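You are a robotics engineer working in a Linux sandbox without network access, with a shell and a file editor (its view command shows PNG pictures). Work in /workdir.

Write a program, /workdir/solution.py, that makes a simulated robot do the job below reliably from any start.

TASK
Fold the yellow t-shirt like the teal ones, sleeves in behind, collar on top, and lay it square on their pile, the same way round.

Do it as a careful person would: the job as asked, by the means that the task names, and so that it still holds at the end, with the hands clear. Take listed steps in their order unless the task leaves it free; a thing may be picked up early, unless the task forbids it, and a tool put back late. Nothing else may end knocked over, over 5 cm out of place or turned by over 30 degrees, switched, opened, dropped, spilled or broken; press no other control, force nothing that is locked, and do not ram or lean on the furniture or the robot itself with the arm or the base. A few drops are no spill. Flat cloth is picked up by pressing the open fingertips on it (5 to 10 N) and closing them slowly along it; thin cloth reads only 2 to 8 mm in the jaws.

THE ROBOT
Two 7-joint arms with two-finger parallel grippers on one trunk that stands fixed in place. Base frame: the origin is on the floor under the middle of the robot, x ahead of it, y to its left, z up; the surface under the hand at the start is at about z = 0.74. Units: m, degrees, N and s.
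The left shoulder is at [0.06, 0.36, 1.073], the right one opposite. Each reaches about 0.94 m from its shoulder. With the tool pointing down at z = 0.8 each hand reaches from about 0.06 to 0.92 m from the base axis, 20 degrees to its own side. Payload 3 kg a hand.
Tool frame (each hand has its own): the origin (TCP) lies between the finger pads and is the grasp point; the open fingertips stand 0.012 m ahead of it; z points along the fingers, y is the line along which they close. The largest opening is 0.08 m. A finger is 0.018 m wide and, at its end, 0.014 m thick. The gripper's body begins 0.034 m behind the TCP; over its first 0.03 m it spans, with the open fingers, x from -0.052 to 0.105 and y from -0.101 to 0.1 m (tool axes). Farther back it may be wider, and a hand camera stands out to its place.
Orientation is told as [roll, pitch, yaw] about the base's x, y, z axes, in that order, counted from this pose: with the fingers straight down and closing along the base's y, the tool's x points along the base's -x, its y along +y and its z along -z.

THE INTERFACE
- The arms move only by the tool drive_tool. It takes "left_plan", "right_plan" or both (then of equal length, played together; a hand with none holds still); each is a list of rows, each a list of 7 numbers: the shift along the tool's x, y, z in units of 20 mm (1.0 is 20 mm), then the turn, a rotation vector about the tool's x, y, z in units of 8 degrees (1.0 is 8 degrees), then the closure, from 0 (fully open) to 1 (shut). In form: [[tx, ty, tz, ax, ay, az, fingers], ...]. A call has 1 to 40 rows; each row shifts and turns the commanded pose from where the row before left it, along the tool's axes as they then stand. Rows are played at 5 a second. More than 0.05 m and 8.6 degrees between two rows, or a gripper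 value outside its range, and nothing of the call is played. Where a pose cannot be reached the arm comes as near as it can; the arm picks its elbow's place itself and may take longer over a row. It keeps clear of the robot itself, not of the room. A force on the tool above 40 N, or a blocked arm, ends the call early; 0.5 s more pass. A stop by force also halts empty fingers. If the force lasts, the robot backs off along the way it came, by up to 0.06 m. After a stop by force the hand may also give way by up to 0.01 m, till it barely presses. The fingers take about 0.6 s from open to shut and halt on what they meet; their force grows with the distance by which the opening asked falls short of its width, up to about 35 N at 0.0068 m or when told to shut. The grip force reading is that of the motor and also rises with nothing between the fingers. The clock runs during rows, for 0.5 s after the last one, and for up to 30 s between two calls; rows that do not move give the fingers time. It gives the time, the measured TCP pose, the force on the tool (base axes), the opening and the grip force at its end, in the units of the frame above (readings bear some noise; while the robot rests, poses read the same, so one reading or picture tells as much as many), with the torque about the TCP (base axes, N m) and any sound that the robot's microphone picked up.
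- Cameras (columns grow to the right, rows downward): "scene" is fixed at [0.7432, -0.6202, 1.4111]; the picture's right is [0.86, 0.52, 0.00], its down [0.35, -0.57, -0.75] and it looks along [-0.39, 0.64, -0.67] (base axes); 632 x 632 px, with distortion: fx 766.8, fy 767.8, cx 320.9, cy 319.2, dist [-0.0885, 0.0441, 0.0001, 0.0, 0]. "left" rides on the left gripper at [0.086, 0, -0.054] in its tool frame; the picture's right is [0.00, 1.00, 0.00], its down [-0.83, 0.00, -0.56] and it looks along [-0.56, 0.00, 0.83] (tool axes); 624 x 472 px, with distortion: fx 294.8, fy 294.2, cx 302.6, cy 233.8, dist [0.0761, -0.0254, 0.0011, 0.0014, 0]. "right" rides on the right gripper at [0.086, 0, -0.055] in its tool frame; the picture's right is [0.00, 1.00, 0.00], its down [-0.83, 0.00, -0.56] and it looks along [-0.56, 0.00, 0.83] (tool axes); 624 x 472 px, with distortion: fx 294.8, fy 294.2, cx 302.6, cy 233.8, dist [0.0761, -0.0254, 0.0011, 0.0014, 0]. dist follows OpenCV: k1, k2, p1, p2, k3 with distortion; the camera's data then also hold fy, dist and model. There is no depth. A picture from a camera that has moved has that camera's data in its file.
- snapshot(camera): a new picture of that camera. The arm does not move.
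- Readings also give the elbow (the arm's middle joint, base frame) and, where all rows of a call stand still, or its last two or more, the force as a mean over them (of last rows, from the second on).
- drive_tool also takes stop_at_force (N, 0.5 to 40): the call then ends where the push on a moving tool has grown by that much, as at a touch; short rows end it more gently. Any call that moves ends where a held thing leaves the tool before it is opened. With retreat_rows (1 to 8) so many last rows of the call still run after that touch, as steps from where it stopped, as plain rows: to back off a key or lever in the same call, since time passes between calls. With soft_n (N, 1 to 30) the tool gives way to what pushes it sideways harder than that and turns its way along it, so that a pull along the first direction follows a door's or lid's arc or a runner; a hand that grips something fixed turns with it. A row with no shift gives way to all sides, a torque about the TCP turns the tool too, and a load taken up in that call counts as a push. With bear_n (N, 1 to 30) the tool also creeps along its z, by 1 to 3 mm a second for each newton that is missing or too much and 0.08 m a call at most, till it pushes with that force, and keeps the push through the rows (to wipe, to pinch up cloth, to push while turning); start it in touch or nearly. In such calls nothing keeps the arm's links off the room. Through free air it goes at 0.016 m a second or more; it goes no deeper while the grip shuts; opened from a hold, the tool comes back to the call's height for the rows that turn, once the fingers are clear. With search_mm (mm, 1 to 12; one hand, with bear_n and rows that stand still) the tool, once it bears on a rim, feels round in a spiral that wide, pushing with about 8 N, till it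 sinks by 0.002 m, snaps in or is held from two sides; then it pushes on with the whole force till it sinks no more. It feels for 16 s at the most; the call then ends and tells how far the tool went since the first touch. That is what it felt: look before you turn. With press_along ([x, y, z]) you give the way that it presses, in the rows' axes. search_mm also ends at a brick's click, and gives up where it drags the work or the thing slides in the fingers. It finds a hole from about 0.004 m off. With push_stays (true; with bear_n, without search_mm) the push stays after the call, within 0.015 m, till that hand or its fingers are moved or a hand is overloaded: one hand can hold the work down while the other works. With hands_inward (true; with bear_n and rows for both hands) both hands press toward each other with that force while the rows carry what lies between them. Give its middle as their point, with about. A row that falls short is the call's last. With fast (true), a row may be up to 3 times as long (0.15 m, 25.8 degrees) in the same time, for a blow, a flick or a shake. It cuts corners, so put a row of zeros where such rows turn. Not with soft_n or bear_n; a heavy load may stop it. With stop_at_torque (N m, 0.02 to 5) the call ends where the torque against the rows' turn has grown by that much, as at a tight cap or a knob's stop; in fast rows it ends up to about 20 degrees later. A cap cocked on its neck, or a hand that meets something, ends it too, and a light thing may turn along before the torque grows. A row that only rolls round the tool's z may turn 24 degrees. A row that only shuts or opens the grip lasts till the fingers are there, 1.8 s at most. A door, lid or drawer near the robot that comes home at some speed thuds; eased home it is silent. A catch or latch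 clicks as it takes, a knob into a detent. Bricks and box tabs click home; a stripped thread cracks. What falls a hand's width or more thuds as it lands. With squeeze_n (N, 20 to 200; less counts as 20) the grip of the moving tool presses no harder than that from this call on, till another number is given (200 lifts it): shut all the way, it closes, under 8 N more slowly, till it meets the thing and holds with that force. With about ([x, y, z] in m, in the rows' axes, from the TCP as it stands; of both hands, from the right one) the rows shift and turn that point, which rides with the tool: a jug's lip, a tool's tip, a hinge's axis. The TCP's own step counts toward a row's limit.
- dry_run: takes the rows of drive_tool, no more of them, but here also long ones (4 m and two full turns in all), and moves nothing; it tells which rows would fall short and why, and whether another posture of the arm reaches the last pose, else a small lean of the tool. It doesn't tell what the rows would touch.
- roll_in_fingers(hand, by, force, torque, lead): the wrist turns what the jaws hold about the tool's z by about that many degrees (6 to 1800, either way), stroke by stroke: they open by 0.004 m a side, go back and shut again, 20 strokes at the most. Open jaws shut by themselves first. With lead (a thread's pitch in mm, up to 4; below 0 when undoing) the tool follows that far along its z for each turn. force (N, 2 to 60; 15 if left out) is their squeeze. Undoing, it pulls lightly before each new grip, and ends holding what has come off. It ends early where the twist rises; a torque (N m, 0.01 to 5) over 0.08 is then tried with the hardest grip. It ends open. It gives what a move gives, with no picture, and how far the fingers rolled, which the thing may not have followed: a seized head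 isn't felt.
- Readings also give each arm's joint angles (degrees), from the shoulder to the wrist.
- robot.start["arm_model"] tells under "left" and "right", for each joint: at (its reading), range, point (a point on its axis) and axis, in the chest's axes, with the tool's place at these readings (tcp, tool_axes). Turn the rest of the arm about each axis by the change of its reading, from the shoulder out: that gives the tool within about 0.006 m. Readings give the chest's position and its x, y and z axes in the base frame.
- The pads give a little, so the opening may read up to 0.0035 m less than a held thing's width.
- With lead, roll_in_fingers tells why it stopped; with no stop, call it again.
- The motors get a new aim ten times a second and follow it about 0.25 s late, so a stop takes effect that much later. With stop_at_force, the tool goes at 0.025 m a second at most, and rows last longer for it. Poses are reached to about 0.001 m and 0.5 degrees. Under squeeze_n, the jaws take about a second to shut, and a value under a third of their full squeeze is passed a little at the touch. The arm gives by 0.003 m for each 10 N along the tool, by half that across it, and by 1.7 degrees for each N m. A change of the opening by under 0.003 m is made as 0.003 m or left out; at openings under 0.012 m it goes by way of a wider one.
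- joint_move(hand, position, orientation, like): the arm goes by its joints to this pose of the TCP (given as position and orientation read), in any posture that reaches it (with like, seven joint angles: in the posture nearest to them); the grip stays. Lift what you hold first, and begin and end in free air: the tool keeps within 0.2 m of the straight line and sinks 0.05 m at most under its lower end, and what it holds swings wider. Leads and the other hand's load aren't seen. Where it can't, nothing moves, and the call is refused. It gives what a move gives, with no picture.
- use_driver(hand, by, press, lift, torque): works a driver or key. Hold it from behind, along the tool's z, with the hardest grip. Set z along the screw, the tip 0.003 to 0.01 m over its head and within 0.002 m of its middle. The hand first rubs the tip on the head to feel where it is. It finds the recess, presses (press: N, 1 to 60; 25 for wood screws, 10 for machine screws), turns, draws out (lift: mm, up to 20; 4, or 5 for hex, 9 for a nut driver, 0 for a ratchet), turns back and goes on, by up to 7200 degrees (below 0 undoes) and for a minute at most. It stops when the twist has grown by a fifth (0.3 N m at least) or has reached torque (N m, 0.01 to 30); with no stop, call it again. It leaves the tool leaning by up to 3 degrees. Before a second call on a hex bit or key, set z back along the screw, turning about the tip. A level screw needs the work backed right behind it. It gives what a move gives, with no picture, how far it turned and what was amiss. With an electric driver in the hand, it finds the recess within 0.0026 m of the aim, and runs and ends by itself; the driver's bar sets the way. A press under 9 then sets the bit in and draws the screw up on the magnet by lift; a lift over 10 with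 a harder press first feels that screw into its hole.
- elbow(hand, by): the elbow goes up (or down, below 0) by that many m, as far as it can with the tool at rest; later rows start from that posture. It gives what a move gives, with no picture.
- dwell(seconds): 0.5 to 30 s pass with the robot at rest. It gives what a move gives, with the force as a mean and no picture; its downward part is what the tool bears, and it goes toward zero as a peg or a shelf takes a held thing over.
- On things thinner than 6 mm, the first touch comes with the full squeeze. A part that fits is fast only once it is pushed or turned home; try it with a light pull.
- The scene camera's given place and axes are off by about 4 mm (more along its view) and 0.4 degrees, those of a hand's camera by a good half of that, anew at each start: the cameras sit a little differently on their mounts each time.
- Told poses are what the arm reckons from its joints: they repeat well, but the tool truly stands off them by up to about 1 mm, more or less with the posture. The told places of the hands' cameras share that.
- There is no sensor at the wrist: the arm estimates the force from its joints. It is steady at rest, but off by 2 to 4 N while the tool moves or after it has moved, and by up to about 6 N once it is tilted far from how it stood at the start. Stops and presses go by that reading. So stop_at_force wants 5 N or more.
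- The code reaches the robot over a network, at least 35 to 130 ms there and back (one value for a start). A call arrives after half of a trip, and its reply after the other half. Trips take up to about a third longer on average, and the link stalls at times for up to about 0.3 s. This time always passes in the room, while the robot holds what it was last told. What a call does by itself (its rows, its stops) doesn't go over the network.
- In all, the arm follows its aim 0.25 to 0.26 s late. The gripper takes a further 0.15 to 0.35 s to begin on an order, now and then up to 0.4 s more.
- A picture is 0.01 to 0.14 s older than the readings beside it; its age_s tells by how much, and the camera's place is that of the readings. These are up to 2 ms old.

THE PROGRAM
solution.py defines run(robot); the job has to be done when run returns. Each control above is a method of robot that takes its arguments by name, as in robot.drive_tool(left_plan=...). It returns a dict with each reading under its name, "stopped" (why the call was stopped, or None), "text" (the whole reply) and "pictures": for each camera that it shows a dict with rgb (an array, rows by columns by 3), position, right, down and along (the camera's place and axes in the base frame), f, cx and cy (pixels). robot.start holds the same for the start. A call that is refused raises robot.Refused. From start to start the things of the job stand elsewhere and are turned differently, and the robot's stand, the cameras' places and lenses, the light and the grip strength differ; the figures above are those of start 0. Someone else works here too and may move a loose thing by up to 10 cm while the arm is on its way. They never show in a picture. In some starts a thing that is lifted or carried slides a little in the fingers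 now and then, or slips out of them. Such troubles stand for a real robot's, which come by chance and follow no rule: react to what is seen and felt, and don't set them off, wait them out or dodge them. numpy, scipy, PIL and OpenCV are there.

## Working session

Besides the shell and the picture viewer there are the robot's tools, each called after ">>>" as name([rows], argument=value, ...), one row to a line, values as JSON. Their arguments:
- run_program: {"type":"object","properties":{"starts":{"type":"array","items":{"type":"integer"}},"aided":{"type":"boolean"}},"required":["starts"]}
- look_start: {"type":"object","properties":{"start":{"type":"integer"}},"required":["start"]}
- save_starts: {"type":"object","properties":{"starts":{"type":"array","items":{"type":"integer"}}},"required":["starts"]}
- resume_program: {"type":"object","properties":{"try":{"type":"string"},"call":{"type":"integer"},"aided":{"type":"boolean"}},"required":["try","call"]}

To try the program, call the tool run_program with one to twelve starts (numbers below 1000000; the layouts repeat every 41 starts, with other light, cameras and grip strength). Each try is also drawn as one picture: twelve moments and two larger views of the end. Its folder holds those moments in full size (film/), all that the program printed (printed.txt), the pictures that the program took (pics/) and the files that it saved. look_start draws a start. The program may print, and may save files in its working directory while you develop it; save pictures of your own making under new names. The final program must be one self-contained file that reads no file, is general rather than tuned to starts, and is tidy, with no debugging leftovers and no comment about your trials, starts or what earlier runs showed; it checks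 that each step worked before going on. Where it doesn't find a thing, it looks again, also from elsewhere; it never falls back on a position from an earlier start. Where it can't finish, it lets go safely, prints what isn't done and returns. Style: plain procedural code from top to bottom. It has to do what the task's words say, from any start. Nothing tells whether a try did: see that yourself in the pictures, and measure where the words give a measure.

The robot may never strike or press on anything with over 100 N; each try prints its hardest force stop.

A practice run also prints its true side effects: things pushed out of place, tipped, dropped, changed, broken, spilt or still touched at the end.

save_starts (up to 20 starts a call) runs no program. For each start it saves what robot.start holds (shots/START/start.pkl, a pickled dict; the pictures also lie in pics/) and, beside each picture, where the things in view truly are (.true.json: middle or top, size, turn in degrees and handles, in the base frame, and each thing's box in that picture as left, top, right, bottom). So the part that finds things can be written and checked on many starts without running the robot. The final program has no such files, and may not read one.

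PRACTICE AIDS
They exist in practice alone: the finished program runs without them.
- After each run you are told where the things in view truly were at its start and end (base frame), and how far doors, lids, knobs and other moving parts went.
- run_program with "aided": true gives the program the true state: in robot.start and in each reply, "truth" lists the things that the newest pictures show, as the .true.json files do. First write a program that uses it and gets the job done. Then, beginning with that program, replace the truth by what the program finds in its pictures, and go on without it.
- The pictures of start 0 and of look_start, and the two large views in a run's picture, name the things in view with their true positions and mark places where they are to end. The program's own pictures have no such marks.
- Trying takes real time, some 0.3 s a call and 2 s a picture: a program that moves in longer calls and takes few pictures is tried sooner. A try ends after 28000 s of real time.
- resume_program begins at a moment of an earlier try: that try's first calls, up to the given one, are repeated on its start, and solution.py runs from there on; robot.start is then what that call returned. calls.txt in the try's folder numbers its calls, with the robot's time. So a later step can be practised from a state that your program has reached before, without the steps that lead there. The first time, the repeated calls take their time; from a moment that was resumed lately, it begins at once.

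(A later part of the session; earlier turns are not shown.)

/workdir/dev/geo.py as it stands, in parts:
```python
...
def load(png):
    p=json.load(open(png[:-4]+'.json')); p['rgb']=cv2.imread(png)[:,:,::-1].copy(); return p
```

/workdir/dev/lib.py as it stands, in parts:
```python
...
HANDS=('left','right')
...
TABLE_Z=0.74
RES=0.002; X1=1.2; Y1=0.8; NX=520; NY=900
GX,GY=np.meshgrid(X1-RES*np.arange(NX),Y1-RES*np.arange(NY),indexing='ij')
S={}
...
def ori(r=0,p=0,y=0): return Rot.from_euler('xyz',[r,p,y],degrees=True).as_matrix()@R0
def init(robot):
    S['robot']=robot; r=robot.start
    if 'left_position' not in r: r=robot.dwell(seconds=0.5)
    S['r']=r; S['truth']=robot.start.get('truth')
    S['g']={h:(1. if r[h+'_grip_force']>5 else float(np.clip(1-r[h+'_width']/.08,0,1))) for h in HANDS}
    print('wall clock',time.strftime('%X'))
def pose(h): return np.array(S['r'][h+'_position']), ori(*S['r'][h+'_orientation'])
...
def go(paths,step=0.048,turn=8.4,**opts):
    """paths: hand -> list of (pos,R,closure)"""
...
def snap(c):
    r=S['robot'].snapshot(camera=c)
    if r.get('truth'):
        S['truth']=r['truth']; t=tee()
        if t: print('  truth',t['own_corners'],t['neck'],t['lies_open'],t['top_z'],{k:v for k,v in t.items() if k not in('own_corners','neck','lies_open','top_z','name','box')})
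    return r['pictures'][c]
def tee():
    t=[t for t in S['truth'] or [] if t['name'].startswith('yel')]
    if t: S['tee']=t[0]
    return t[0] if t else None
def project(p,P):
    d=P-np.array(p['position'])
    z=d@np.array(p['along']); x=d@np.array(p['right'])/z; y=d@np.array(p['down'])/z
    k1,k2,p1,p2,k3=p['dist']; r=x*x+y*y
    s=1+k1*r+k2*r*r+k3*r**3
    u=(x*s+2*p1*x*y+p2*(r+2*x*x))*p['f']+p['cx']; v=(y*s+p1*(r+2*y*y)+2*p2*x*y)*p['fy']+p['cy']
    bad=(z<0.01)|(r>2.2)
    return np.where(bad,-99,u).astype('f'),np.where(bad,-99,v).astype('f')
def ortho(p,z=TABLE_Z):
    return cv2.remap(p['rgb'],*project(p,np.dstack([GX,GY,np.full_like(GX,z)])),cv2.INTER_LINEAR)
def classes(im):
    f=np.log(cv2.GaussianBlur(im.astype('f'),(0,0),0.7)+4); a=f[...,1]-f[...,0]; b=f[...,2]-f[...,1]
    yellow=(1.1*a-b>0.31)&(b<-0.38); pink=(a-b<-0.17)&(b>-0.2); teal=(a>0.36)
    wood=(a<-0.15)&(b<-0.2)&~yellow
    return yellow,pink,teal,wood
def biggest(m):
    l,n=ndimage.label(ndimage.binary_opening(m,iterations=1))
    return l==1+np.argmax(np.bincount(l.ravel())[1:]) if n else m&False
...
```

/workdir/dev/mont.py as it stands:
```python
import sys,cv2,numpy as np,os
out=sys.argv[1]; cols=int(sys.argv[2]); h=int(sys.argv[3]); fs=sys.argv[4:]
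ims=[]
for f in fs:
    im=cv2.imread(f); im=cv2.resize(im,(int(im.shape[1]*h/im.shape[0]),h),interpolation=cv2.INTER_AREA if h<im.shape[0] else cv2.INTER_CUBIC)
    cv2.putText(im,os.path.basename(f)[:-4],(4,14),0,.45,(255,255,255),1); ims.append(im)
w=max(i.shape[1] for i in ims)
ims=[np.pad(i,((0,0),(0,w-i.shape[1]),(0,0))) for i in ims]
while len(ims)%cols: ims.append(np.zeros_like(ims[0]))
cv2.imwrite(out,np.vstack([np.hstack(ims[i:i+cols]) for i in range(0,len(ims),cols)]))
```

>>> run_program(starts=[0,1,2], aided=true)

```text
start 0: the program ran to its end; ended at 47 s after 24 calls; force stops 0; side effects: none; picture: runs/005_start0/film.png
truly, at the start (base frame, m): yellow t-shirt middle [0.632, -0.176, 0.766], its own corners (two of the hem, then the upper outer ends) [[0.649, -0.185, 0.741], [0.623, -0.123, 0.741], [0.606, -0.084, 0.745], [0.688, -0.257, 0.741]], the middle of its top edge [0.647, -0.061, 0.741], 24% lying open; folded t-shirt middle [0.696, -0.6, 0.771], turned -63.0 degrees; folded t-shirt middle [0.703, -0.595, 0.75], turned -65.0 degrees
truly, at the end (base frame, m): yellow t-shirt middle [0.451, -0.118, 0.747], its own corners (two of the hem, then the upper outer ends) [[0.621, -0.297, 0.746], [0.651, 0.011, 0.75], [0.385, 0.133, 0.76], [0.391, -0.275, 0.753]], the middle of its top edge [0.464, -0.103, 0.747], 66% lying open
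 0.827], [0.515, 0.123, 1.148], [0.512, -0.23, 1.135]] [0.541, -0.08, 1.011] 0.18 1.163 {'centre': [0.506, -0.101, 1.031], 'corners': [[0.506, -0.278, 0.875], [0.525, -0.277, 0.874], [0.515, 0.123, 1.148], [0.515, 0.123, 1.148]]}
  t=38.6 rows 2 real 21.0 sim 3.4 l [0.5183, 0.1612, 1.1493] [0.2, 0.3, -70.1] w0.0055 F[0.2, -5.0, 0.4] r [0.5187, -0.2823, 1.1501] [0.1, -0.1, 0.0] w0.0070 F[-0.1, 1.7, 0.2] stopped in row 2 (right hand): the force on the tool changed by as much as was asked; the commanded pose now lies on the row's line, as far along as the tool got
  truth [[0.495, -0.257, 0.878], [0.505, 0.026, 0.861], [0.515, 0.176, 1.151], [0.513, -0.281, 1.135]] [0.519, -0.077, 1.063] 0.12 1.162 {'centre': [0.506, -0.098, 1.063], 'corners': [[0.515, 0.176, 1.151], [0.498, -0.285, 1.132], [0.549, -0.286, 1.144], [0.515, 0.176, 1.151]]}
  truth [[0.495, -0.258, 0.879], [0.505, 0.025, 0.861], [0.515, 0.176, 1.151], [0.513, -0.281, 1.135]] [0.519, -0.077, 1.063] 0.12 1.162 {'centre': [0.506, -0.098, 1.063], 'corners': [[0.515, 0.176, 1.151], [0.498, -0.285, 1.132], [0.549, -0.286, 1.144], [0.515, 0.176, 1.151]]}
  t=42.6 rows 16 real 28.0 sim 4.0 l [0.3982, 0.1545, 0.7691] [0.0, 0.0, -70.1] w0.0055 F[1.0, -2.7, 0.7] r [0.3973, -0.2762, 0.77] [0.1, -0.2, 0.1] w0.0068 F[0.7, 0.1, 0.7] 
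  t=44.2 rows 3 real 10.3 sim 1.6 l [0.3988, 0.155, 0.859] [-0.1, 0.0, -70.2] w0.0484 F[0.4, 0.4, -0.5] r [0.3978, -0.2761, 0.8596] [0.0, 0.1, -0.1] w0.0481 F[1.3, -1.2, 0.1] 
  t=46.8 rows 5 real 7.8 sim 2.6 l [0.5175, -0.0581, 1.1513] [0.1, 23.9, 0.2] w0.0801 F[0.0, -1.8, 0.0] r [0.5182, -0.359, 1.1504] [0.1, 24.0, 0.4] w0.0801 F[0.2, -0.5, 0.1] 
  truth [[0.621, -0.297, 0.746], [0.651, 0.011, 0.75], [0.385, 0.133, 0.76], [0.391, -0.275, 0.753]] [0.464, -0.103, 0.747] 0.66 0.787 {'centre': [0.451, -0.118, 0.747], 'corners': [[0.377, -0.297, 0.752], [0.621, -0.297, 0.746], [0.651, 0.011, 0.75], [0.376, 0.134, 0.753]]}
  truth [[0.621, -0.297, 0.746], [0.651, 0.011, 0.75], [0.385, 0.133, 0.76], [0.391, -0.275, 0.753]] [0.464, -0.103, 0.747] 0.66 0.787 {'centre': [0.451, -0.118, 0.747], 'corners': [[0.377, -0.297, 0.752], [0.621, -0.297, 0.746], [0.651, 0.011, 0.75], [0.376, 0.134, 0.753]]}
  truth [[0.621, -0.297, 0.746], [0.651, 0.011, 0.75], [0.385, 0.133, 0.76], [0.391, -0.275, 0.753]] [0.464, -0.103, 0.747] 0.66 0.787 {'centre': [0.451, -0.118, 0.747], 'corners': [[0.377, -0.297, 0.752], [0.621, -0.297, 0.746], [0.651, 0.011, 0.75], [0.376, 0.134, 0.753]]}
wall clock 00:09:03

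start 1: the program ran to its end; ended at 41 s after 24 calls; force stops 1, the hardest at 40 N; side effects: none; picture: runs/005_start1/film.png
truly, at the start (base frame, m): yellow t-shirt middle [0.674, 0.009, 0.766], its own corners (two of the hem, then the upper outer ends) [[0.691, 0.002, 0.741], [0.661, 0.061, 0.741], [0.642, 0.099, 0.745], [0.735, -0.068, 0.741]], the middle of its top edge [0.682, 0.124, 0.741], 24% lying open; folded t-shirt middle [0.685, -0.34, 0.771], turned -89.0 degrees; folded t-shirt middle [0.695, -0.337, 0.75], turned -92.0 degrees
truly, at the end (base frame, m): yellow t-shirt middle [0.774, -0.1, 0.764], its own corners (two of the hem, then the upper outer ends) [[0.818, -0.068, 0.741], [0.649, -0.17, 0.742], [0.654, -0.069, 0.747], [0.847, -0.092, 0.767]], the middle of its top edge [0.773, -0.026, 0.748], 25% lying open; folded t-shirt middle [0.685, -0.34, 0.771], turned -89.0 degrees; folded t-shirt middle [0.695, -0.337, 0.75], turned -92.0 degrees
.3, 0.4] r [0.6088, -0.1079, 1.1501] [-0.2, -0.1, 0.0] w0.0055 F[-0.4, 1.4, -1.4] 
   EXTRA ['stops so far: 1, the hardest at 40 N']
  truth [[0.651, -0.082, 0.886], [0.581, -0.172, 0.742], [0.524, -0.094, 0.745], [0.602, -0.107, 1.136]] [0.609, -0.06, 0.948] 0.12 1.163 {'centre': [0.581, -0.109, 0.941], 'corners': [[0.562, -0.187, 0.754], [0.608, -0.212, 0.809], [0.624, -0.029, 0.905], [0.558, -0.033, 0.849]]}
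  truth [[0.652, -0.081, 0.886], [0.581, -0.172, 0.742], [0.524, -0.094, 0.745], [0.602, -0.107, 1.136]] [0.609, -0.059, 0.948] 0.12 1.163 {'centre': [0.581, -0.109, 0.941], 'corners': [[0.562, -0.187, 0.754], [0.608, -0.212, 0.808], [0.624, -0.028, 0.905], [0.558, -0.033, 0.848]]}
  t=36.6 rows 16 real 13.6 sim 2.2 l [0.8005, 0.3645, 1.1103] [-0.1, -0.1, -70.4] w0.0000 F[0.5, -0.7, -0.2] r [0.7782, -0.1031, 1.1148] [0.0, 0.0, -0.1] w0.0055 F[0.3, 2.5, 0.8] 
   EXTRA ['right hand out of reach, approached as far as the arm can: row 5 (row 5: the arm is stretched; short by 0.022 m and 0.0 degrees)', 'stops so far: 1, the hardest at 40 N']
  t=38.3 rows 3 real 13.2 sim 1.7 l [0.8002, 0.365, 1.1555] [-0.1, -0.2, -70.4] w0.0475 F[-0.1, -0.4, 0.1] r [0.7778, -0.1035, 1.118] [0.0, -0.1, -0.3] w0.0484 F[-1.0, 1.5, 0.4] 
   EXTRA ['right hand out of reach, approached as far as the arm can: row 2 (row 2: the arm is stretched; short by 0.041 m and 0.0 degrees)', 'stops so far: 1, the hardest at 40 N']
  t=40.9 rows 5 real 5.8 sim 2.6 l [0.6116, 0.1322, 1.1489] [0.0, 24.3, 0.2] w0.0796 F[0.7, -0.4, -0.3] r [0.6106, -0.1674, 1.15] [0.0, 23.9, -0.1] w0.0801 F[0.4, 3.9, -1.5] 
   EXTRA ['stops so far: 1, the hardest at 40 N']
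  truth [[0.818, -0.068, 0.741], [0.649, -0.17, 0.742], [0.654, -0.069, 0.747], [0.847, -0.092, 0.767]] [0.773, -0.026, 0.748] 0.25 0.816 {'centre': [0.774, -0.1, 0.764], 'corners': [[0.644, -0.081, 0.751], [0.744, -0.208, 0.742], [0.893, -0.11, 0.757], [0.777, 0.003, 0.742]]}
  truth [[0.818, -0.068, 0.741], [0.649, -0.17, 0.742], [0.654, -0.069, 0.747], [0.847, -0.092, 0.767]] [0.773, -0.026, 0.748] 0.25 0.816 {'centre': [0.774, -0.1, 0.764], 'corners': [[0.644, -0.081, 0.751], [0.744, -0.208, 0.742], [0.893, -0.11, 0.757], [0.777, 0.003, 0.742]]}
  truth [[0.818, -0.068, 0.741], [0.649, -0.17, 0.742], [0.654, -0.069, 0.747], [0.847, -0.092, 0.767]] [0.773, -0.026, 0.748] 0.25 0.816 {'centre': [0.774, -0.1, 0.764], 'corners': [[0.644, -0.081, 0.751], [0.744, -0.208, 0.742], [0.893, -0.11, 0.757], [0.777, 0.003, 0.742]]}
wall clock 00:08:02

start 2: the program ran to its end; ended at 47 s after 24 calls; force stops 0; side effects: none; picture: runs/005_start2/film.png
truly, at the start (base frame, m): yellow t-shirt middle [0.578, -0.135, 0.766], its own corners (two of the hem, then the upper outer ends) [[0.597, -0.136, 0.741], [0.547, -0.092, 0.741], [0.515, -0.064, 0.745], [0.664, -0.185, 0.741]], the middle of its top edge [0.542, -0.026, 0.741], 24% lying open; folded t-shirt middle [0.591, -0.584, 0.771], turned -99.0 degrees; folded t-shirt middle [0.601, -0.588, 0.75], turned -101.0 degrees
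truly, at the end (base frame, m): yellow t-shirt middle [0.355, -0.061, 0.746], its own corners (two of the hem, then the upper outer ends) [[0.511, -0.263, 0.75], [0.581, 0.036, 0.747], [0.284, 0.208, 0.742], [0.274, -0.23, 0.756]], the middle of its top edge [0.349, -0.03, 0.746], 72% lying open
8, 1.134], [0.396, -0.232, 1.137]] [0.424, -0.023, 1.082] 0.13 1.168 {'centre': [0.401, -0.05, 1.059], 'corners': [[0.403, 0.218, 1.134], [0.387, -0.235, 1.135], [0.432, -0.238, 1.151], [0.414, 0.218, 1.129]]}
  truth [[0.389, -0.224, 0.878], [0.406, 0.058, 0.843], [0.403, 0.218, 1.134], [0.396, -0.232, 1.137]] [0.424, -0.023, 1.081] 0.12 1.168 {'centre': [0.401, -0.05, 1.059], 'corners': [[0.403, 0.218, 1.134], [0.387, -0.235, 1.135], [0.432, -0.238, 1.151], [0.414, 0.218, 1.129]]}
  t=43.0 rows 16 real 24.6 sim 4.1 l [0.2878, 0.1992, 0.7696] [0.0, -0.1, -70.1] w0.0025 F[0.6, 0.1, 1.3] r [0.2875, -0.2271, 0.771] [-0.1, 0.3, -0.4] w0.0065 F[0.5, -1.3, 0.0] 
  t=45.2 rows 3 real 13.2 sim 2.2 l [0.2883, 0.1998, 0.7952] [-0.2, -0.2, -70.0] w0.0485 F[0.1, 0.6, 0.4] r [0.2874, -0.2277, 0.7874] [-0.1, 0.3, -0.3] w0.0485 F[2.4, 0.1, -2.0] 
   EXTRA ['left hand out of reach, approached as far as the arm can: row 2 (row 2: joint 4 at its end (1 is at the shoulder); short by 0.02 m and 0.0 degrees)', 'right hand out of reach, approached as far as the arm can: row 2 (row 2: joint 4 at its end (1 is at the shoulder); short by 0.028 m and 0.0 degrees)']
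  t=46.8 rows 5 real 6.0 sim 1.6 l [0.2886, 0.1987, 0.7967] [-0.2, -0.2, -70.0] w0.0800 F[-0.4, 1.7, 0.4] r [0.2879, -0.2286, 0.7895] [-0.1, 0.3, -0.3] w0.0800 F[0.4, -1.3, -1.6] 
   EXTRA ['left hand out of reach, approached as far as the arm can: row 1 (row 1: joint 4 at its end (1 is at the shoulder); short by 0.085 m and 14.0 degrees)', 'right hand out of reach, approached as far as the arm can: row 1 (row 1: joint 4 at its end (1 is at the shoulder); short by 0.076 m and 5.0 degrees)']
  truth [[0.511, -0.263, 0.75], [0.581, 0.036, 0.747], [0.284, 0.208, 0.742], [0.274, -0.23, 0.756]] [0.349, -0.03, 0.746] 0.72 0.778 {'centre': [0.355, -0.061, 0.746], 'corners': [[0.246, -0.262, 0.765], [0.511, -0.263, 0.75], [0.581, 0.036, 0.747], [0.284, 0.208, 0.742]]}
  truth [[0.511, -0.263, 0.75], [0.581, 0.036, 0.747], [0.284, 0.208, 0.742], [0.274, -0.23, 0.756]] [0.349, -0.03, 0.746] 0.72 0.778 {'centre': [0.355, -0.061, 0.746], 'corners': [[0.246, -0.262, 0.765], [0.511, -0.263, 0.75], [0.581, 0.036, 0.747], [0.284, 0.208, 0.742]]}
  truth [[0.511, -0.263, 0.75], [0.581, 0.036, 0.747], [0.284, 0.208, 0.742], [0.274, -0.23, 0.756]] [0.349, -0.03, 0.746] 0.72 0.778 {'centre': [0.355, -0.061, 0.746], 'corners': [[0.246, -0.262, 0.765], [0.511, -0.263, 0.75], [0.581, 0.036, 0.747], [0.284, 0.208, 0.742]]}
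wall clock 00:08:44
```

```bash
cd /workdir; for s in 0 1 2; do echo == $s; grep -v truth runs/005_start$s/printed.txt | head -16| cut -c1-250; done; python3 dev/mont.py dev/o.png 4 360 runs/005_start0/pics/0{09,13,19,2}*.png runs/005_start[12]/pics/01[2-4]*.png runs/005_start2/pics/03*scene.png 2>&1 | tail -1; ls runs/005_start0/pics/*.png
```

```text
== 0
wall clock 00:03:22
  t=1.2 rows 3 real 1.2 sim 1.2 l [0.4492, 0.1493, 1.1992] [-0.1, 23.6, -0.1] w0.0801 F[0.2, -1.6, -0.2] r [0.4503, -0.3006, 1.1994] [-0.1, 23.5, -0.2] w0.0801 F[0.0, -1.1, -0.3] 
0.348 0.32000000000000006
  t=3.7 rows 7 real 5.0 sim 2.5 r [0.6949, -0.2552, 0.7737] [-0.4, 0.6, -55.2] w0.0499 F[0.3, -0.2, 0.3] 
  t=11.7 rows 9 real 67.4 sim 8.0 r [0.6962, -0.2553, 0.755] [-0.1, 0.3, -55.2] w0.0068 F[-0.7, -0.3, 7.3] 
  t=15.2 rows 15 real 30.1 sim 3.5 l [0.4005, 0.4995, 1.1988] [-0.2, 24.1, -0.1] w0.0801 F[0.6, -0.6, 0.3] r [0.5196, 0.0606, 1.2473] [0.0, 0.3, -0.1] w0.0065 F[0.6, -1.4, -0.4] 
  t=19.1 rows 16 real 28.4 sim 3.9 r [0.519, -0.3596, 0.781] [-0.1, 0.2, 0.0] w0.0065 F[-0.4, 0.2, 1.6] 
  t=21.7 rows 6 real 18.7 sim 2.6 l [0.5195, -0.0079, 1.1008] [0.1, 24.1, 0.1] w0.0801 F[-0.1, -1.7, 0.4] 
  t=24.3 rows 6 real 17.7 sim 2.6 l [0.4305, 0.0061, 0.7735] [0.3, 0.2, -69.9] w0.0499 F[-0.6, -0.4, -0.3] 
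  t=31.9 rows 9 real 63.9 sim 7.6 l [0.4319, 0.0054, 0.7545] [0.2, -0.4, -69.9] w0.0055 F[0.2, -1.0, 6.9] 
  t=35.2 rows 10 real 23.3 sim 3.3 l [0.5185, 0.1081, 1.1469] [-0.3, 0.3, -70.0] w0.0055 F[-0.5, -0.3, 0.3] r [0.5174, -0.2311, 1.1503] [0.0, -0.1, 0.1] w0.0065 F[-0.3, -1.7, 1.0] 
  t=38.6 rows 2 real 21.0 sim 3.4 l [0.5183, 0.1612, 1.1493] [0.2, 0.3, -70.1] w0.0055 F[0.2, -5.0, 0.4] r [0.5187, -0.2823, 1.1501] [0.1, -0.1, 0.0] w0.0070 F[-0.1, 1.7, 0.2] stopped in row 2 (right hand): the force on the tool changed by as much as
  t=42.6 rows 16 real 28.0 sim 4.0 l [0.3982, 0.1545, 0.7691] [0.0, 0.0, -70.1] w0.0055 F[1.0, -2.7, 0.7] r [0.3973, -0.2762, 0.77] [0.1, -0.2, 0.1] w0.0068 F[0.7, 0.1, 0.7] 
  t=44.2 rows 3 real 10.3 sim 1.6 l [0.3988, 0.155, 0.859] [-0.1, 0.0, -70.2] w0.0484 F[0.4, 0.4, -0.5] r [0.3978, -0.2761, 0.8596] [0.0, 0.1, -0.1] w0.0481 F[1.3, -1.2, 0.1] 
  t=46.8 rows 5 real 7.8 sim 2.6 l [0.5175, -0.0581, 1.1513] [0.1, 23.9, 0.2] w0.0801 F[0.0, -1.8, 0.0] r [0.5182, -0.359, 1.1504] [0.1, 24.0, 0.4] w0.0801 F[0.2, -0.5, 0.1] 
wall clock 00:09:03
== 1
wall clock 00:03:22
  t=1.4 rows 4 real 1.4 sim 1.4 l [0.4492, 0.1505, 1.1999] [0.0, 23.5, 0.1] w0.0801 F[-0.5, -1.7, -0.6] r [0.4499, -0.3002, 1.2002] [0.0, 23.6, 0.0] w0.0801 F[0.1, 1.7, -1.3] 
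0.43999999999999995 0.512
  t=3.7 rows 7 real 4.5 sim 2.3 r [0.7441, -0.0683, 0.7737] [-0.4, 0.3, -51.6] w0.0499 F[0.9, 0.1, -1.1] 
  t=10.7 rows 8 real 59.3 sim 7.0 r [0.7447, -0.0675, 0.7553] [-0.1, 0.4, -51.8] w0.0062 F[0.5, 1.7, 6.0] 
  t=14.5 rows 15 real 30.8 sim 3.8 l [0.4004, 0.5, 1.1985] [0.0, 24.0, 0.0] w0.0801 F[0.2, -1.3, 0.2] r [0.6084, 0.1675, 1.1188] [-0.2, 0.0, -0.1] w0.0055 F[0.0, 2.4, -0.5] 
   EXTRA ['right hand out of reach, approached as far as the arm can: row 12 (row 12: the arm is stretched; short by 0.022 m and 0.0 degrees)']
  t=15.3 rows 15 real 5.0 sim 0.8 r [0.6075, 0.1683, 1.1199] [-0.2, -0.1, 0.3] w0.0055 F[0.8, 2.7, -0.8] 
   EXTRA ['right hand out of reach, approached as far as the arm can: row 1 (row 1: the arm is stretched; short by 0.044 m and 0.0 degrees)']
  t=18.7 rows 5 real 23.7 sim 3.4 l [0.53, 0.3031, 1.1379] [0.2, 24.7, -0.1] w0.0801 F[-1.0, -1.3, 0.5] stopped in row 5 (left hand): the force on the tool passed its limit at 40 N (the readings are from after the stop) (hand on the other arm); the c
   EXTRA ['left hand out of reach, approached as far as the arm can: row 4 (row 4: the arm would meet the other arm; short by 0.022 m and 0.0 degrees)', 'stops so far: 1, the hardest at 40 N']
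  t=20.0 rows 6 real 9.0 sim 1.3 l [0.5329, 0.2924, 1.1157] [-3.0, 21.5, -5.7] w0.0499 F[-3.7, 9.3, 5.6] 
   EXTRA ['left hand out of reach, approached as far as the arm can: row 1 (row 1: the arm would meet the other arm; short by 0.043 m and 9.0 degrees)', 'stops so far: 1, the hardest at 40 N']
  t=22.0 rows 8 real 12.3 sim 2.0 l [0.5313, 0.2926, 1.1151] [-2.9, 21.5, -5.7] w0.0499 F[-4.6, 7.5, 5.2] 
   EXTRA ["left hand out of reach, approached as far as the arm can: row 1 (row 1: the arm would meet the robot's body; short by 0.0 m and 0.0 degrees)", 'stops so far: 1, the hardest at 40 N']
  t=23.7 rows 17 real 11.3 sim 1.7 l [0.5318, 0.2862, 1.1058] [-1.2, 22.6, -7.9] w0.0000 F[-0.2, -0.9, 0.4] r [0.6097, 0.135, 1.0903] [-0.2, -0.1, 0.3] w0.0055 F[-1.2, 0.3, -0.5] 
== 2
wall clock 00:03:22
  t=1.2 rows 3 real 1.5 sim 1.2 l [0.4502, 0.1494, 1.1993] [-0.4, 23.8, -0.1] w0.0800 F[0.7, 0.6, -0.3] r [0.4501, -0.3006, 1.199] [-0.2, 23.7, 0.1] w0.0800 F[0.0, -3.2, -2.5] 
0.238 0.36600000000000005
  t=3.8 rows 7 real 5.0 sim 2.6 r [0.6742, -0.1834, 0.7749] [0.1, 0.4, -30.3] w0.0500 F[1.1, -1.0, -2.0] 
  t=13.8 rows 15 real 76.3 sim 10.0 r [0.675, -0.184, 0.7548] [0.3, 0.2, -30.5] w0.0070 F[1.8, -0.8, 7.0] 
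  t=17.4 rows 15 real 26.0 sim 3.6 l [0.4, 0.4997, 1.1999] [0.0, 24.1, -0.1] w0.0800 F[0.6, 0.5, 0.3] r [0.4094, 0.1066, 1.2466] [0.0, 0.2, 0.2] w0.0065 F[0.5, -1.4, -3.3] 
  t=21.3 rows 16 real 26.9 sim 3.9 r [0.4058, -0.3136, 0.7811] [0.0, 0.0, 0.0] w0.0065 F[-1.0, 0.7, -1.7] 
  t=23.9 rows 6 real 18.5 sim 2.6 l [0.4096, 0.0364, 1.0982] [0.0, 23.9, 0.1] w0.0800 F[-0.7, 1.4, 0.8] 
  t=26.6 rows 6 real 17.8 sim 2.7 l [0.3017, 0.0761, 0.7749] [0.1, 0.0, -70.0] w0.0500 F[-0.1, -0.4, 1.6] 
  t=33.0 rows 15 real 51.0 sim 6.4 l [0.3015, 0.0758, 0.7562] [0.1, 0.1, -70.0] w0.0025 F[-1.2, -0.3, 6.8] 
  t=35.4 rows 9 real 17.8 sim 2.4 l [0.4078, 0.1556, 1.1485] [0.0, 0.2, -69.9] w0.0025 F[-1.4, -0.3, -0.9] r [0.4085, -0.1841, 1.1504] [-0.1, -0.1, 0.2] w0.0065 F[0.8, -2.8, -1.4] 
  t=38.9 rows 2 real 17.0 sim 3.5 l [0.4076, 0.2067, 1.1496] [0.1, 0.1, -69.9] w0.0025 F[1.1, -1.6, 0.6] r [0.4081, -0.2344, 1.1497] [-0.1, 0.0, 0.1] w0.0067 F[1.0, 0.6, -3.4] stopped in row 2 (right hand): the force on the tool changed by as much as
  t=43.0 rows 16 real 24.6 sim 4.1 l [0.2878, 0.1992, 0.7696] [0.0, -0.1, -70.1] w0.0025 F[0.6, 0.1, 1.3] r [0.2875, -0.2271, 0.771] [-0.1, 0.3, -0.4] w0.0065 F[0.5, -1.3, 0.0] 
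  t=45.2 rows 3 real 13.2 sim 2.2 l [0.2883, 0.1998, 0.7952] [-0.2, -0.2, -70.0] w0.0485 F[0.1, 0.6, 0.4] r [0.2874, -0.2277, 0.7874] [-0.1, 0.3, -0.3] w0.0485 F[2.4, 0.1, -2.0] 
   EXTRA ['left hand out of reach, approached as far as the arm can: row 2 (row 2: joint 4 at its end (1 is at the shoulder); short by 0.02 m and 0.0 degrees)', 'right hand out of reach, approached as far as the arm can: row 2 (row 2: joint 4 at its 
  t=46.8 rows 5 real 6.0 sim 1.6 l [0.2886, 0.1987, 0.7967] [-0.2, -0.2, -70.0] w0.0800 F[-0.4, 1.7, 0.4] r [0.2879, -0.2286, 0.7895] [-0.1, 0.3, -0.3] w0.0800 F[0.4, -1.3, -1.6] 
AttributeError: 'NoneType' object has no attribute 'shape'
runs/005_start0/pics/000_left.png
runs/005_start0/pics/000_right.png
runs/005_start0/pics/000_scene.png
runs/005_start0/pics/002_left.png
runs/005_start0/pics/003_right.png
runs/005_start0/pics/008_right.png
runs/005_start0/pics/012_left.png
runs/005_start0/pics/018_left.png
runs/005_start0/pics/019_scene.png
runs/005_start0/pics/021_left.png
runs/005_start0/pics/022_scene.png
runs/005_start0/pics/027_left.png
runs/005_start0/pics/028_right.png
runs/005_start0/pics/029_scene.png
```

```bash
cd /workdir && python3 dev/mont.py dev/o.png 3 450 runs/005_start0/pics/0{12,22,27}*.png runs/005_start2/pics/0{12,22,29}*.png
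```

```text
(no output)
```

View /workdir/dev/o.png

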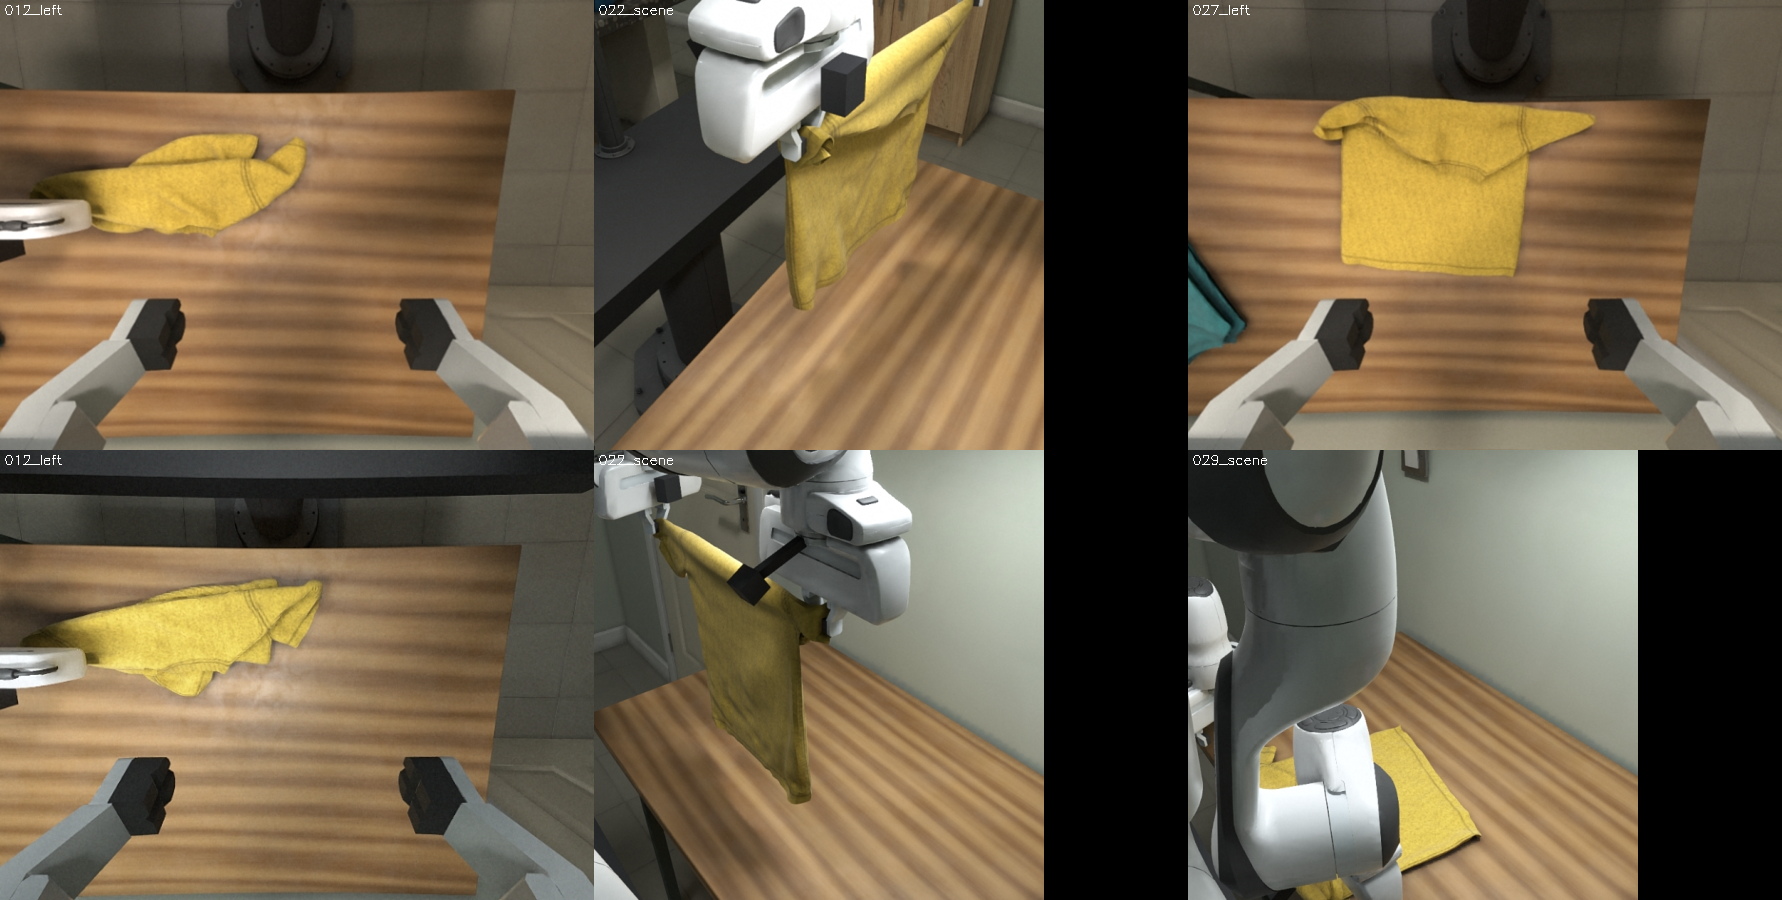

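```bash
cd /workdir && cat > dev/t.py <<'E'
import sys; sys.path.insert(0,'dev')
from lib import *
import json
out=[]
for s in range(40):
    d=pickle.load(open(f'shots/{s}/start.pkl','rb'))
    w=biggest(classes(ortho(d['pictures']['left']))[3])
    far=np.percentile(GX[w],99.5); left=np.percentile(GY[w],99.5)
    pl=None
    for c in ['scene','left','right']:
        for t in json.load(open(f'shots/{s}/pics/000_{c}.true.json'))['things']:
            if t['name'].startswith('fold') and t['centre'][2]>.76: pl=t
    if pl: out.append((round(far-.6,2),s,round(left,2),round(pl['centre'][0]-far+.6,2),round(pl['centre'][1],2),pl['yaw']+90))
for o in sorted(out): print('near %.2f s%d left %.2f pile dx %.2f y %.2f yaw %d'%o,end=' | ')
E
python3 dev/t.py
```

```text
near 0.23 s2 left 0.36 pile dx 0.36 y -0.58 yaw -9 | near 0.23 s18 left 0.47 pile dx 0.31 y -0.44 yaw -13 | near 0.23 s24 left 0.46 pile dx 0.26 y -0.39 yaw -15 | near 0.23 s26 left 0.49 pile dx 0.20 y -0.52 yaw 34 | near 0.23 s33 left 0.37 pile dx 0.35 y -0.58 yaw 2 | near 0.24 s3 left 0.42 pile dx 0.31 y -0.55 yaw -8 | near 0.24 s5 left 0.32 pile dx 0.22 y -0.63 yaw -2 | near 0.28 s13 left 0.57 pile dx 0.26 y -0.40 yaw 23 | near 0.28 s16 left 0.51 pile dx 0.29 y -0.34 yaw 11 | near 0.28 s20 left 0.37 pile dx 0.29 y -0.56 yaw -3 | near 0.28 s38 left 0.46 pile dx 0.34 y -0.35 yaw 22 | near 0.32 s17 left 0.36 pile dx 0.33 y -0.57 yaw 17 | near 0.33 s0 left 0.31 pile dx 0.37 y -0.60 yaw 27 | near 0.33 s6 left 0.47 pile dx 0.21 y -0.43 yaw 22 | near 0.33 s7 left 0.47 pile dx 0.33 y -0.52 yaw 29 | near 0.33 s8 left 0.42 pile dx 0.27 y -0.42 yaw 21 | near 0.33 s19 left 0.31 pile dx 0.22 y -0.66 yaw -27 | near 0.33 s22 left 0.46 pile dx 0.35 y -0.45 yaw -22 | near 0.33 s23 left 0.32 pile dx 0.20 y -0.55 yaw 21 | near 0.33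 s29 left 0.51 pile dx 0.36 y -0.36 yaw -20 | near 0.33 s31 left 0.47 pile dx 0.36 y -0.36 yaw -31 | near 0.33 s32 left 0.47 pile dx 0.27 y -0.51 yaw 22 | near 0.33 s36 left 0.41 pile dx 0.18 y -0.50 yaw -1 | near 0.33 s37 left 0.52 pile dx 0.20 y -0.36 yaw -27 | near 0.34 s9 left 0.31 pile dx 0.23 y -0.65 yaw 10 | near 0.34 s11 left 0.52 pile dx 0.20 y -0.41 yaw -20 | near 0.34 s14 left 0.41 pile dx 0.32 y -0.42 yaw -8 | near 0.38 s10 left 0.57 pile dx 0.36 y -0.31 yaw 16 | near 0.38 s15 left 0.47 pile dx 0.25 y -0.48 yaw 33 | near 0.38 s21 left 0.42 pile dx 0.26 y -0.48 yaw 14 | near 0.38 s28 left 0.32 pile dx 0.20 y -0.57 yaw -26 | near 0.39 s4 left 0.47 pile dx 0.23 y -0.37 yaw 9 | near 0.42 s30 left 0.51 pile dx 0.23 y -0.31 yaw 15 | near 0.43 s1 left 0.51 pile dx 0.26 y -0.34 yaw 1 | near 0.43 s34 left 0.47 pile dx 0.25 y -0.46 yaw 19 | near 0.43 s39 left 0.51 pile dx 0.37 y -0.44 yaw 12 | near 0.44 s12 left 0.32 pile dx 0.23 y -0.52 yaw 18 | near 0.44 s27 left 0.52 pile dx 0.28 y -0.35 yaw -21 | near 0.48 s35 left 0.42 pile dx 0.04 y -0.42 yaw 5 | 
```

```bash
cd /workdir && cat >> dev/lib.py <<'E'

SH={'left':np.array([0.06,0.36,1.073]),'right':np.array([0.06,-0.36,1.073])}
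SIDE={'left':1,'right':-1}
class Trouble(Exception): pass
def unit(v): v=np.array(v,float); return v/max(np.linalg.norm(v),1e-9)
def heading(v): return np.degrees(np.arctan2(v[1],v[0]))
def span(h,p,R):
    z=R[:,2]; v=SH[h]-(np.array(p)-0.207*z)
    return np.linalg.norm(v-0.088*unit(v-(v@z)*z))
def aim(h,p,yaw):
    out=unit((np.array(p)-SH[h])*[1,1,0]); ax=np.array([out[1],-out[0],0]); best=None
    Rv=ori(0,0,yaw); s=span(h,p,Rv)
    for lean in (range(0,80) if s>0.45 else range(0,-30,-1)):
        R=Rot.from_rotvec(np.radians(lean)*ax).as_matrix()@Rv; s=span(h,p,R)
        top=np.array(p)-0.25*R[:,2]
        shelf=min(top[2]-1.35,top[0]-(S.get('near',0.24)+0.21))
        bad=max(s-0.695,0.235-s,shelf)
        if bad<=0: return R
        if best is None or bad<best[0]: best=bad,R
    return best[1]
def fit_yaw(h,p,yaw):
    mid=heading(np.array(p[:2])-SH[h][:2])-45*SIDE[h]
    return mid+np.clip((yaw-mid+180)%360-180,-150,150)
def yaw_of(h):
    p,R=pose(h); z=R[:,2]; ax=np.cross(z,[0,0,-1.])
    Rv=Rot.from_rotvec(unit(ax)*np.arccos(np.clip(-z[2],-1,1))).as_matrix()@R
    mid=heading(p-SH[h])-45*SIDE[h]
    return mid+(heading(-Rv[:,0])-mid+180)%360-180
def route(ways,step=0.048,turn=8.):
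    """ways: hand -> list of (x,y,z,yaw); gives dense poses"""
    cur={h:np.r_[pose(h)[0],yaw_of(h)] for h in ways}; out={h:[] for h in ways}
    for i in range(len(next(iter(ways.values())))):
        n=max(int(np.ceil(max(np.linalg.norm((ways[h][i]-cur[h])[:3])/step,abs(ways[h][i][3]-cur[h][3])/turn,1))) for h in ways)
        for h in ways:
            for q in np.linspace(cur[h],ways[h][i],n+1)[1:]: out[h].append((q[:3],aim(h,q[:3],q[3]),S['g'][h]))
            cur[h]=np.array(ways[h][i],float)
    return out
_call=call
def call(**k):
    r=_call(**k)
    if 'out of reach' in r['text'] or (r['stopped'] and 'as was asked' not in r['stopped']): raise Trouble(r['stopped'] or 'reach')
    return r
def quick(paths): return go(paths,step=0.1,turn=22,fast=True)
def fly(ways): return quick(route(ways,0.095,18))
def look(name=None):
    for h in HANDS: S['g'][h]=0.
    x=S['near']+0.13
    P=route({h:[(*pose(h)[0][:2],max(pose(h)[0][2],0.9),yaw_of(h)),(x,S['yc']+0.17*SIDE[h],1.17,0)] for h in HANDS},0.095,18)
    for h in HANDS: P[h][-1]=(P[h][-1][0],ori(0,8,0),0.)
    quick(P)
    pics=[snap(h) for h in HANDS]
    if name: pickle.dump((pics,S.get('tee'),S['near'],S['yc']),open(name+'.pkl','wb'))
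    return pics
def clear_view(p):
    m=np.full(p['rgb'].shape[:2],255,np.uint8)
    for poly in ([(0,405),(130,298),(212,298),(205,402),(150,410),(125,472),(0,472)],[(624,415),(485,298),(400,298),(408,402),(465,410),(490,472),(624,472)]):
        cv2.fillPoly(m,[np.array(poly)],0)
    return m
def shirt_mask(pics,z=TABLE_Z+0.005):
    vote=np.zeros(GX.shape); seen=np.zeros(GX.shape)
    for p in pics:
        uv=project(p,np.dstack([GX,GY,np.full_like(GX,z)]))
        y,pk,_,_=classes(p['rgb']); ok=cv2.remap(clear_view(p),*uv,cv2.INTER_NEAREST)>0
        vote+=cv2.remap((y|pk).astype('f'),*uv,cv2.INTER_LINEAR)*ok; seen+=ok
    return ndimage.binary_fill_holes(biggest(ndimage.binary_closing(vote>np.maximum(seen-0.7,0.5),iterations=1)))
def outline(m):
    c=max(cv2.findContours(m.astype('u1'),cv2.RETR_EXTERNAL,cv2.CHAIN_APPROX_NONE)[0],key=len)[:,0]
    return c[:,1],c[:,0]
def tips(m,rad=0.036):
    i,j=outline(m); k=int(rad/RES); a,b=np.mgrid[-k:k+1,-k:k+1]; d=(a*a+b*b<=k*k).astype('f'); d/=d.sum()
    f=[cv2.filter2D(m.astype('f'),-1,w.astype('f'))[i,j] for w in (d,d*a,d*b)]
    fr=ndimage.gaussian_filter1d(f[0],1.5,mode='wrap')
    ks=np.where((fr==ndimage.minimum_filter1d(fr,25,mode='wrap'))&(fr<0.43))[0]
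    return [(np.array([GX[i[k],j[k]],GY[i[k],j[k]]]),unit([f[1][k],f[2][k]]),fr[k]*360) for k in ks]
def pinch_pose(h,xy,yaw):
    p=np.r_[xy,TABLE_Z+0.015]; yaw=fit_yaw(h,p,yaw); az=heading(p-SH[h]); best=None
    for t in np.linspace(0,1,7):
        for lean in (0,5,-5,10,-10,15,-15,20,25,30,35,40):
            R=ori(0,-lean,yaw+t*(az-yaw)); s=span(h,p,R)
            bad=max(s-0.705,0.225-span(h,p+[0,0,0.07],R),0)*1e4+abs(lean)+abs(t*(az-yaw))*.5
            if best is None or bad<best[0]: best=bad,R,yaw+t*(az-yaw)
    return best[1],best[2]
def pinch(spots,opening=0.045,press=7,mode=0):
    g=1-opening/.08; zc=TABLE_Z+0.015
    for h in spots: S['g'][h]=g
    PP={h:pinch_pose(h,*spots[h]) for h in spots}
    P=route({h:[(*spots[h][0],zc+0.08,PP[h][1])] for h in spots},0.095,18)
    for h in spots: P[h][-1:]=[(np.r_[spots[h][0],zc+dz],PP[h][0],g) for dz in (0.08,0.03,0.008)]
    quick(P)
    still=lambda c,n=1:{h+'_plan':[[0,0,0,0,0,0,c]]*n for h in spots}
    if mode==0:
        call(**still(g,1),bear_n=press); call(**still(1.),bear_n=press)
    if mode==1:
        call(**still(1.),bear_n=press)
    if mode==2:
        call(**still(g,1),bear_n=press); call(**still(1.))
    if mode==3:
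        go({h:[(np.r_[spots[h][0],zc-0.002],PP[h][0],g)]*2 for h in spots}); call(**still(1.))
    for h in spots: S['g'][h]=1.
def release(hands,opening=0.04):
    g=1-opening/.08
    go({h:[(*pose(h),g),(pose(h)[0]-0.045*pose(h)[1][:,2],pose(h)[1],g)] for h in hands})
E
cat > solution.py <<'E'
import sys; sys.path.insert(0,'/workdir/dev')
from lib import *
def run(robot):
    init(robot); st=int(os.getcwd().split('start')[-1]); tee()
    try: work(robot,st)
    except Trouble as e: print('TROUBLE',e)
    print('wall clock',time.strftime('%X')); print(' '*1600)
def both(f): return {h:f(h) for h in HANDS}
def work(robot,st):
    quick({'left':[([0.40,0.15,1.15],ori(0,20,0),0)],'right':[([0.40,-0.35,1.15],ori(0,10,0),0)]})
    pics=[snap(h) for h in HANDS]; pickle.dump((pics,S['tee'],S['truth']),open('survey.pkl','wb'))
    y,p,t,w=classes(ortho(pics[0])); w=biggest(ndimage.binary_opening(w,iterations=4))
    near=S['near']=GX[np.where(w.sum(1)>0.5*np.percentile(w.sum(1)[w.any(1)],50))[0][-1],0]
    t=biggest(classes(ortho(pics[1],0.77))[2]); edge=GY[t].max()
    yc=S['yc']=max(0.,edge+0.29); print('near',near,'pile edge',edge,'yc',yc)
    print(robot.dry_run(right_plan=[[-10,0,0,0,0,0,0],[-20,0,0,0,0,0,0]]))
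    print(robot.dry_run(right_plan=[[-1,0,0,0,0,0,0]],left_plan=[[-1,0,0,0,0,0,0]]))
    mode=st%4
    m=shirt_mask(look('l0')); c=np.array([GX[m].mean(),GY[m].mean()]); T=tips(m)
    print([(t[0].round(3),round(np.linalg.norm(t[0]-c),3),round(t[2])) for t in T])
    p,d,_=max(T,key=lambda t:np.linalg.norm(t[0]-c))
    fly({'left':[(0.36,0.56,1.12,0)]})
    yaw=heading(d); yaw=(yaw-30+90)%180-90+30
    pinch({'right':(p-0.02*d,yaw)},mode=mode)
    x=max(near+0.13,0.42); ly=[0,90,180][st%3]
    go(route({'right':[(*pose('right')[0][:2],0.85,yaw_of('right')),(x,yc-0.19,1.26,ly)]}))
    snap('right')
    go(route({'right':[(x,yc-0.19,1.19,ly),(x,yc+0.2,0.85,ly),(x-0.02,yc+0.26,0.80,ly)]}))
    release(['right'])
    fly({'right':[(x,yc+0.1,0.95,yaw_of('right')),(near+0.13,yc-0.17,1.15,0)]})
    m=shirt_mask(look('l1')); T=tips(m)
    a,b=max(((a,b) for a in T for b in T if a[0][1]>b[0][1]),key=lambda q:np.linalg.norm(q[0][0]-q[1][0]))
    print('tips',a,b)
    pinch({h:(t[0]-0.02*t[1],heading(-t[1])) for h,t in zip(HANDS,(a,b))},mode=mode)
    hw=np.linalg.norm(pose('left')[0]-pose('right')[0])/2-0.005
    go(route(both(lambda h:[(*pose(h)[0][:2],0.80,yaw_of(h)),(near+0.28,yc+SIDE[h]*hw,1.10,-90*SIDE[h])])))
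    go(route(both(lambda h:[(near+0.28,yc+SIDE[h]*0.218,1.10,-90*SIDE[h])])),stop_at_force=5)
    snap('left')
    hw=np.linalg.norm(pose('left')[0]-pose('right')[0])/2-0.004
    x0=max(near+0.05,0.34)
    go(route(both(lambda h:[(x,yc+SIDE[h]*hw,z,-90*SIDE[h]) for x,z in [(x0+0.32,1.09),(x0+0.30,1.03),(x0+0.05,0.80),(x0,0.77)]])))
    release(HANDS)
    m=shirt_mask(look('l2'))
    oc=np.array(S['tee']['own_corners'])[:,:2]; H=oc[:2][np.argsort(-oc[:2,1])]
    if np.linalg.norm(H[0]-H[1])<0.25 or abs(H[0][1]-H[1][1])<0.15: raise Trouble('hem not open')
    e=unit(H[0]-H[1]); n=np.array([e[1],-e[0]]); n*=np.sign(n@(H[0]-S['tee']['centre'][:2]))
    T=tips(m); sp={}
    for h,c in zip(HANDS,H):
        d=unit(n+SIDE[h]*e); sp[h]=(c-0.022*d,heading(-d))
    pinch(sp,mode=mode)
    hw=0.14; x0=max(near+0.03,0.33); xs=min(x0+0.47,near+0.52,0.06+np.sqrt(0.9**2-(0.36+yc-hw)**2))
    go(route(both(lambda h:[(*pose(h)[0][:2],0.80,yaw_of(h))]+[(x,yc+SIDE[h]*hw,z,-90*SIDE[h]) for x,z in [(x0+0.2,1.0),(x0+0.25,1.2),(xs,1.2)]])))
    snap('scene')
    go(route(both(lambda h:[(x,yc+SIDE[h]*hw,z,-w*SIDE[h]) for x,z,w in [(xs-0.01,1.14,90),(x0+0.05,0.80,60),(x0,0.765,50)]])))
    release(HANDS)
    look('l3')
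E
```

```text
(no output)
```

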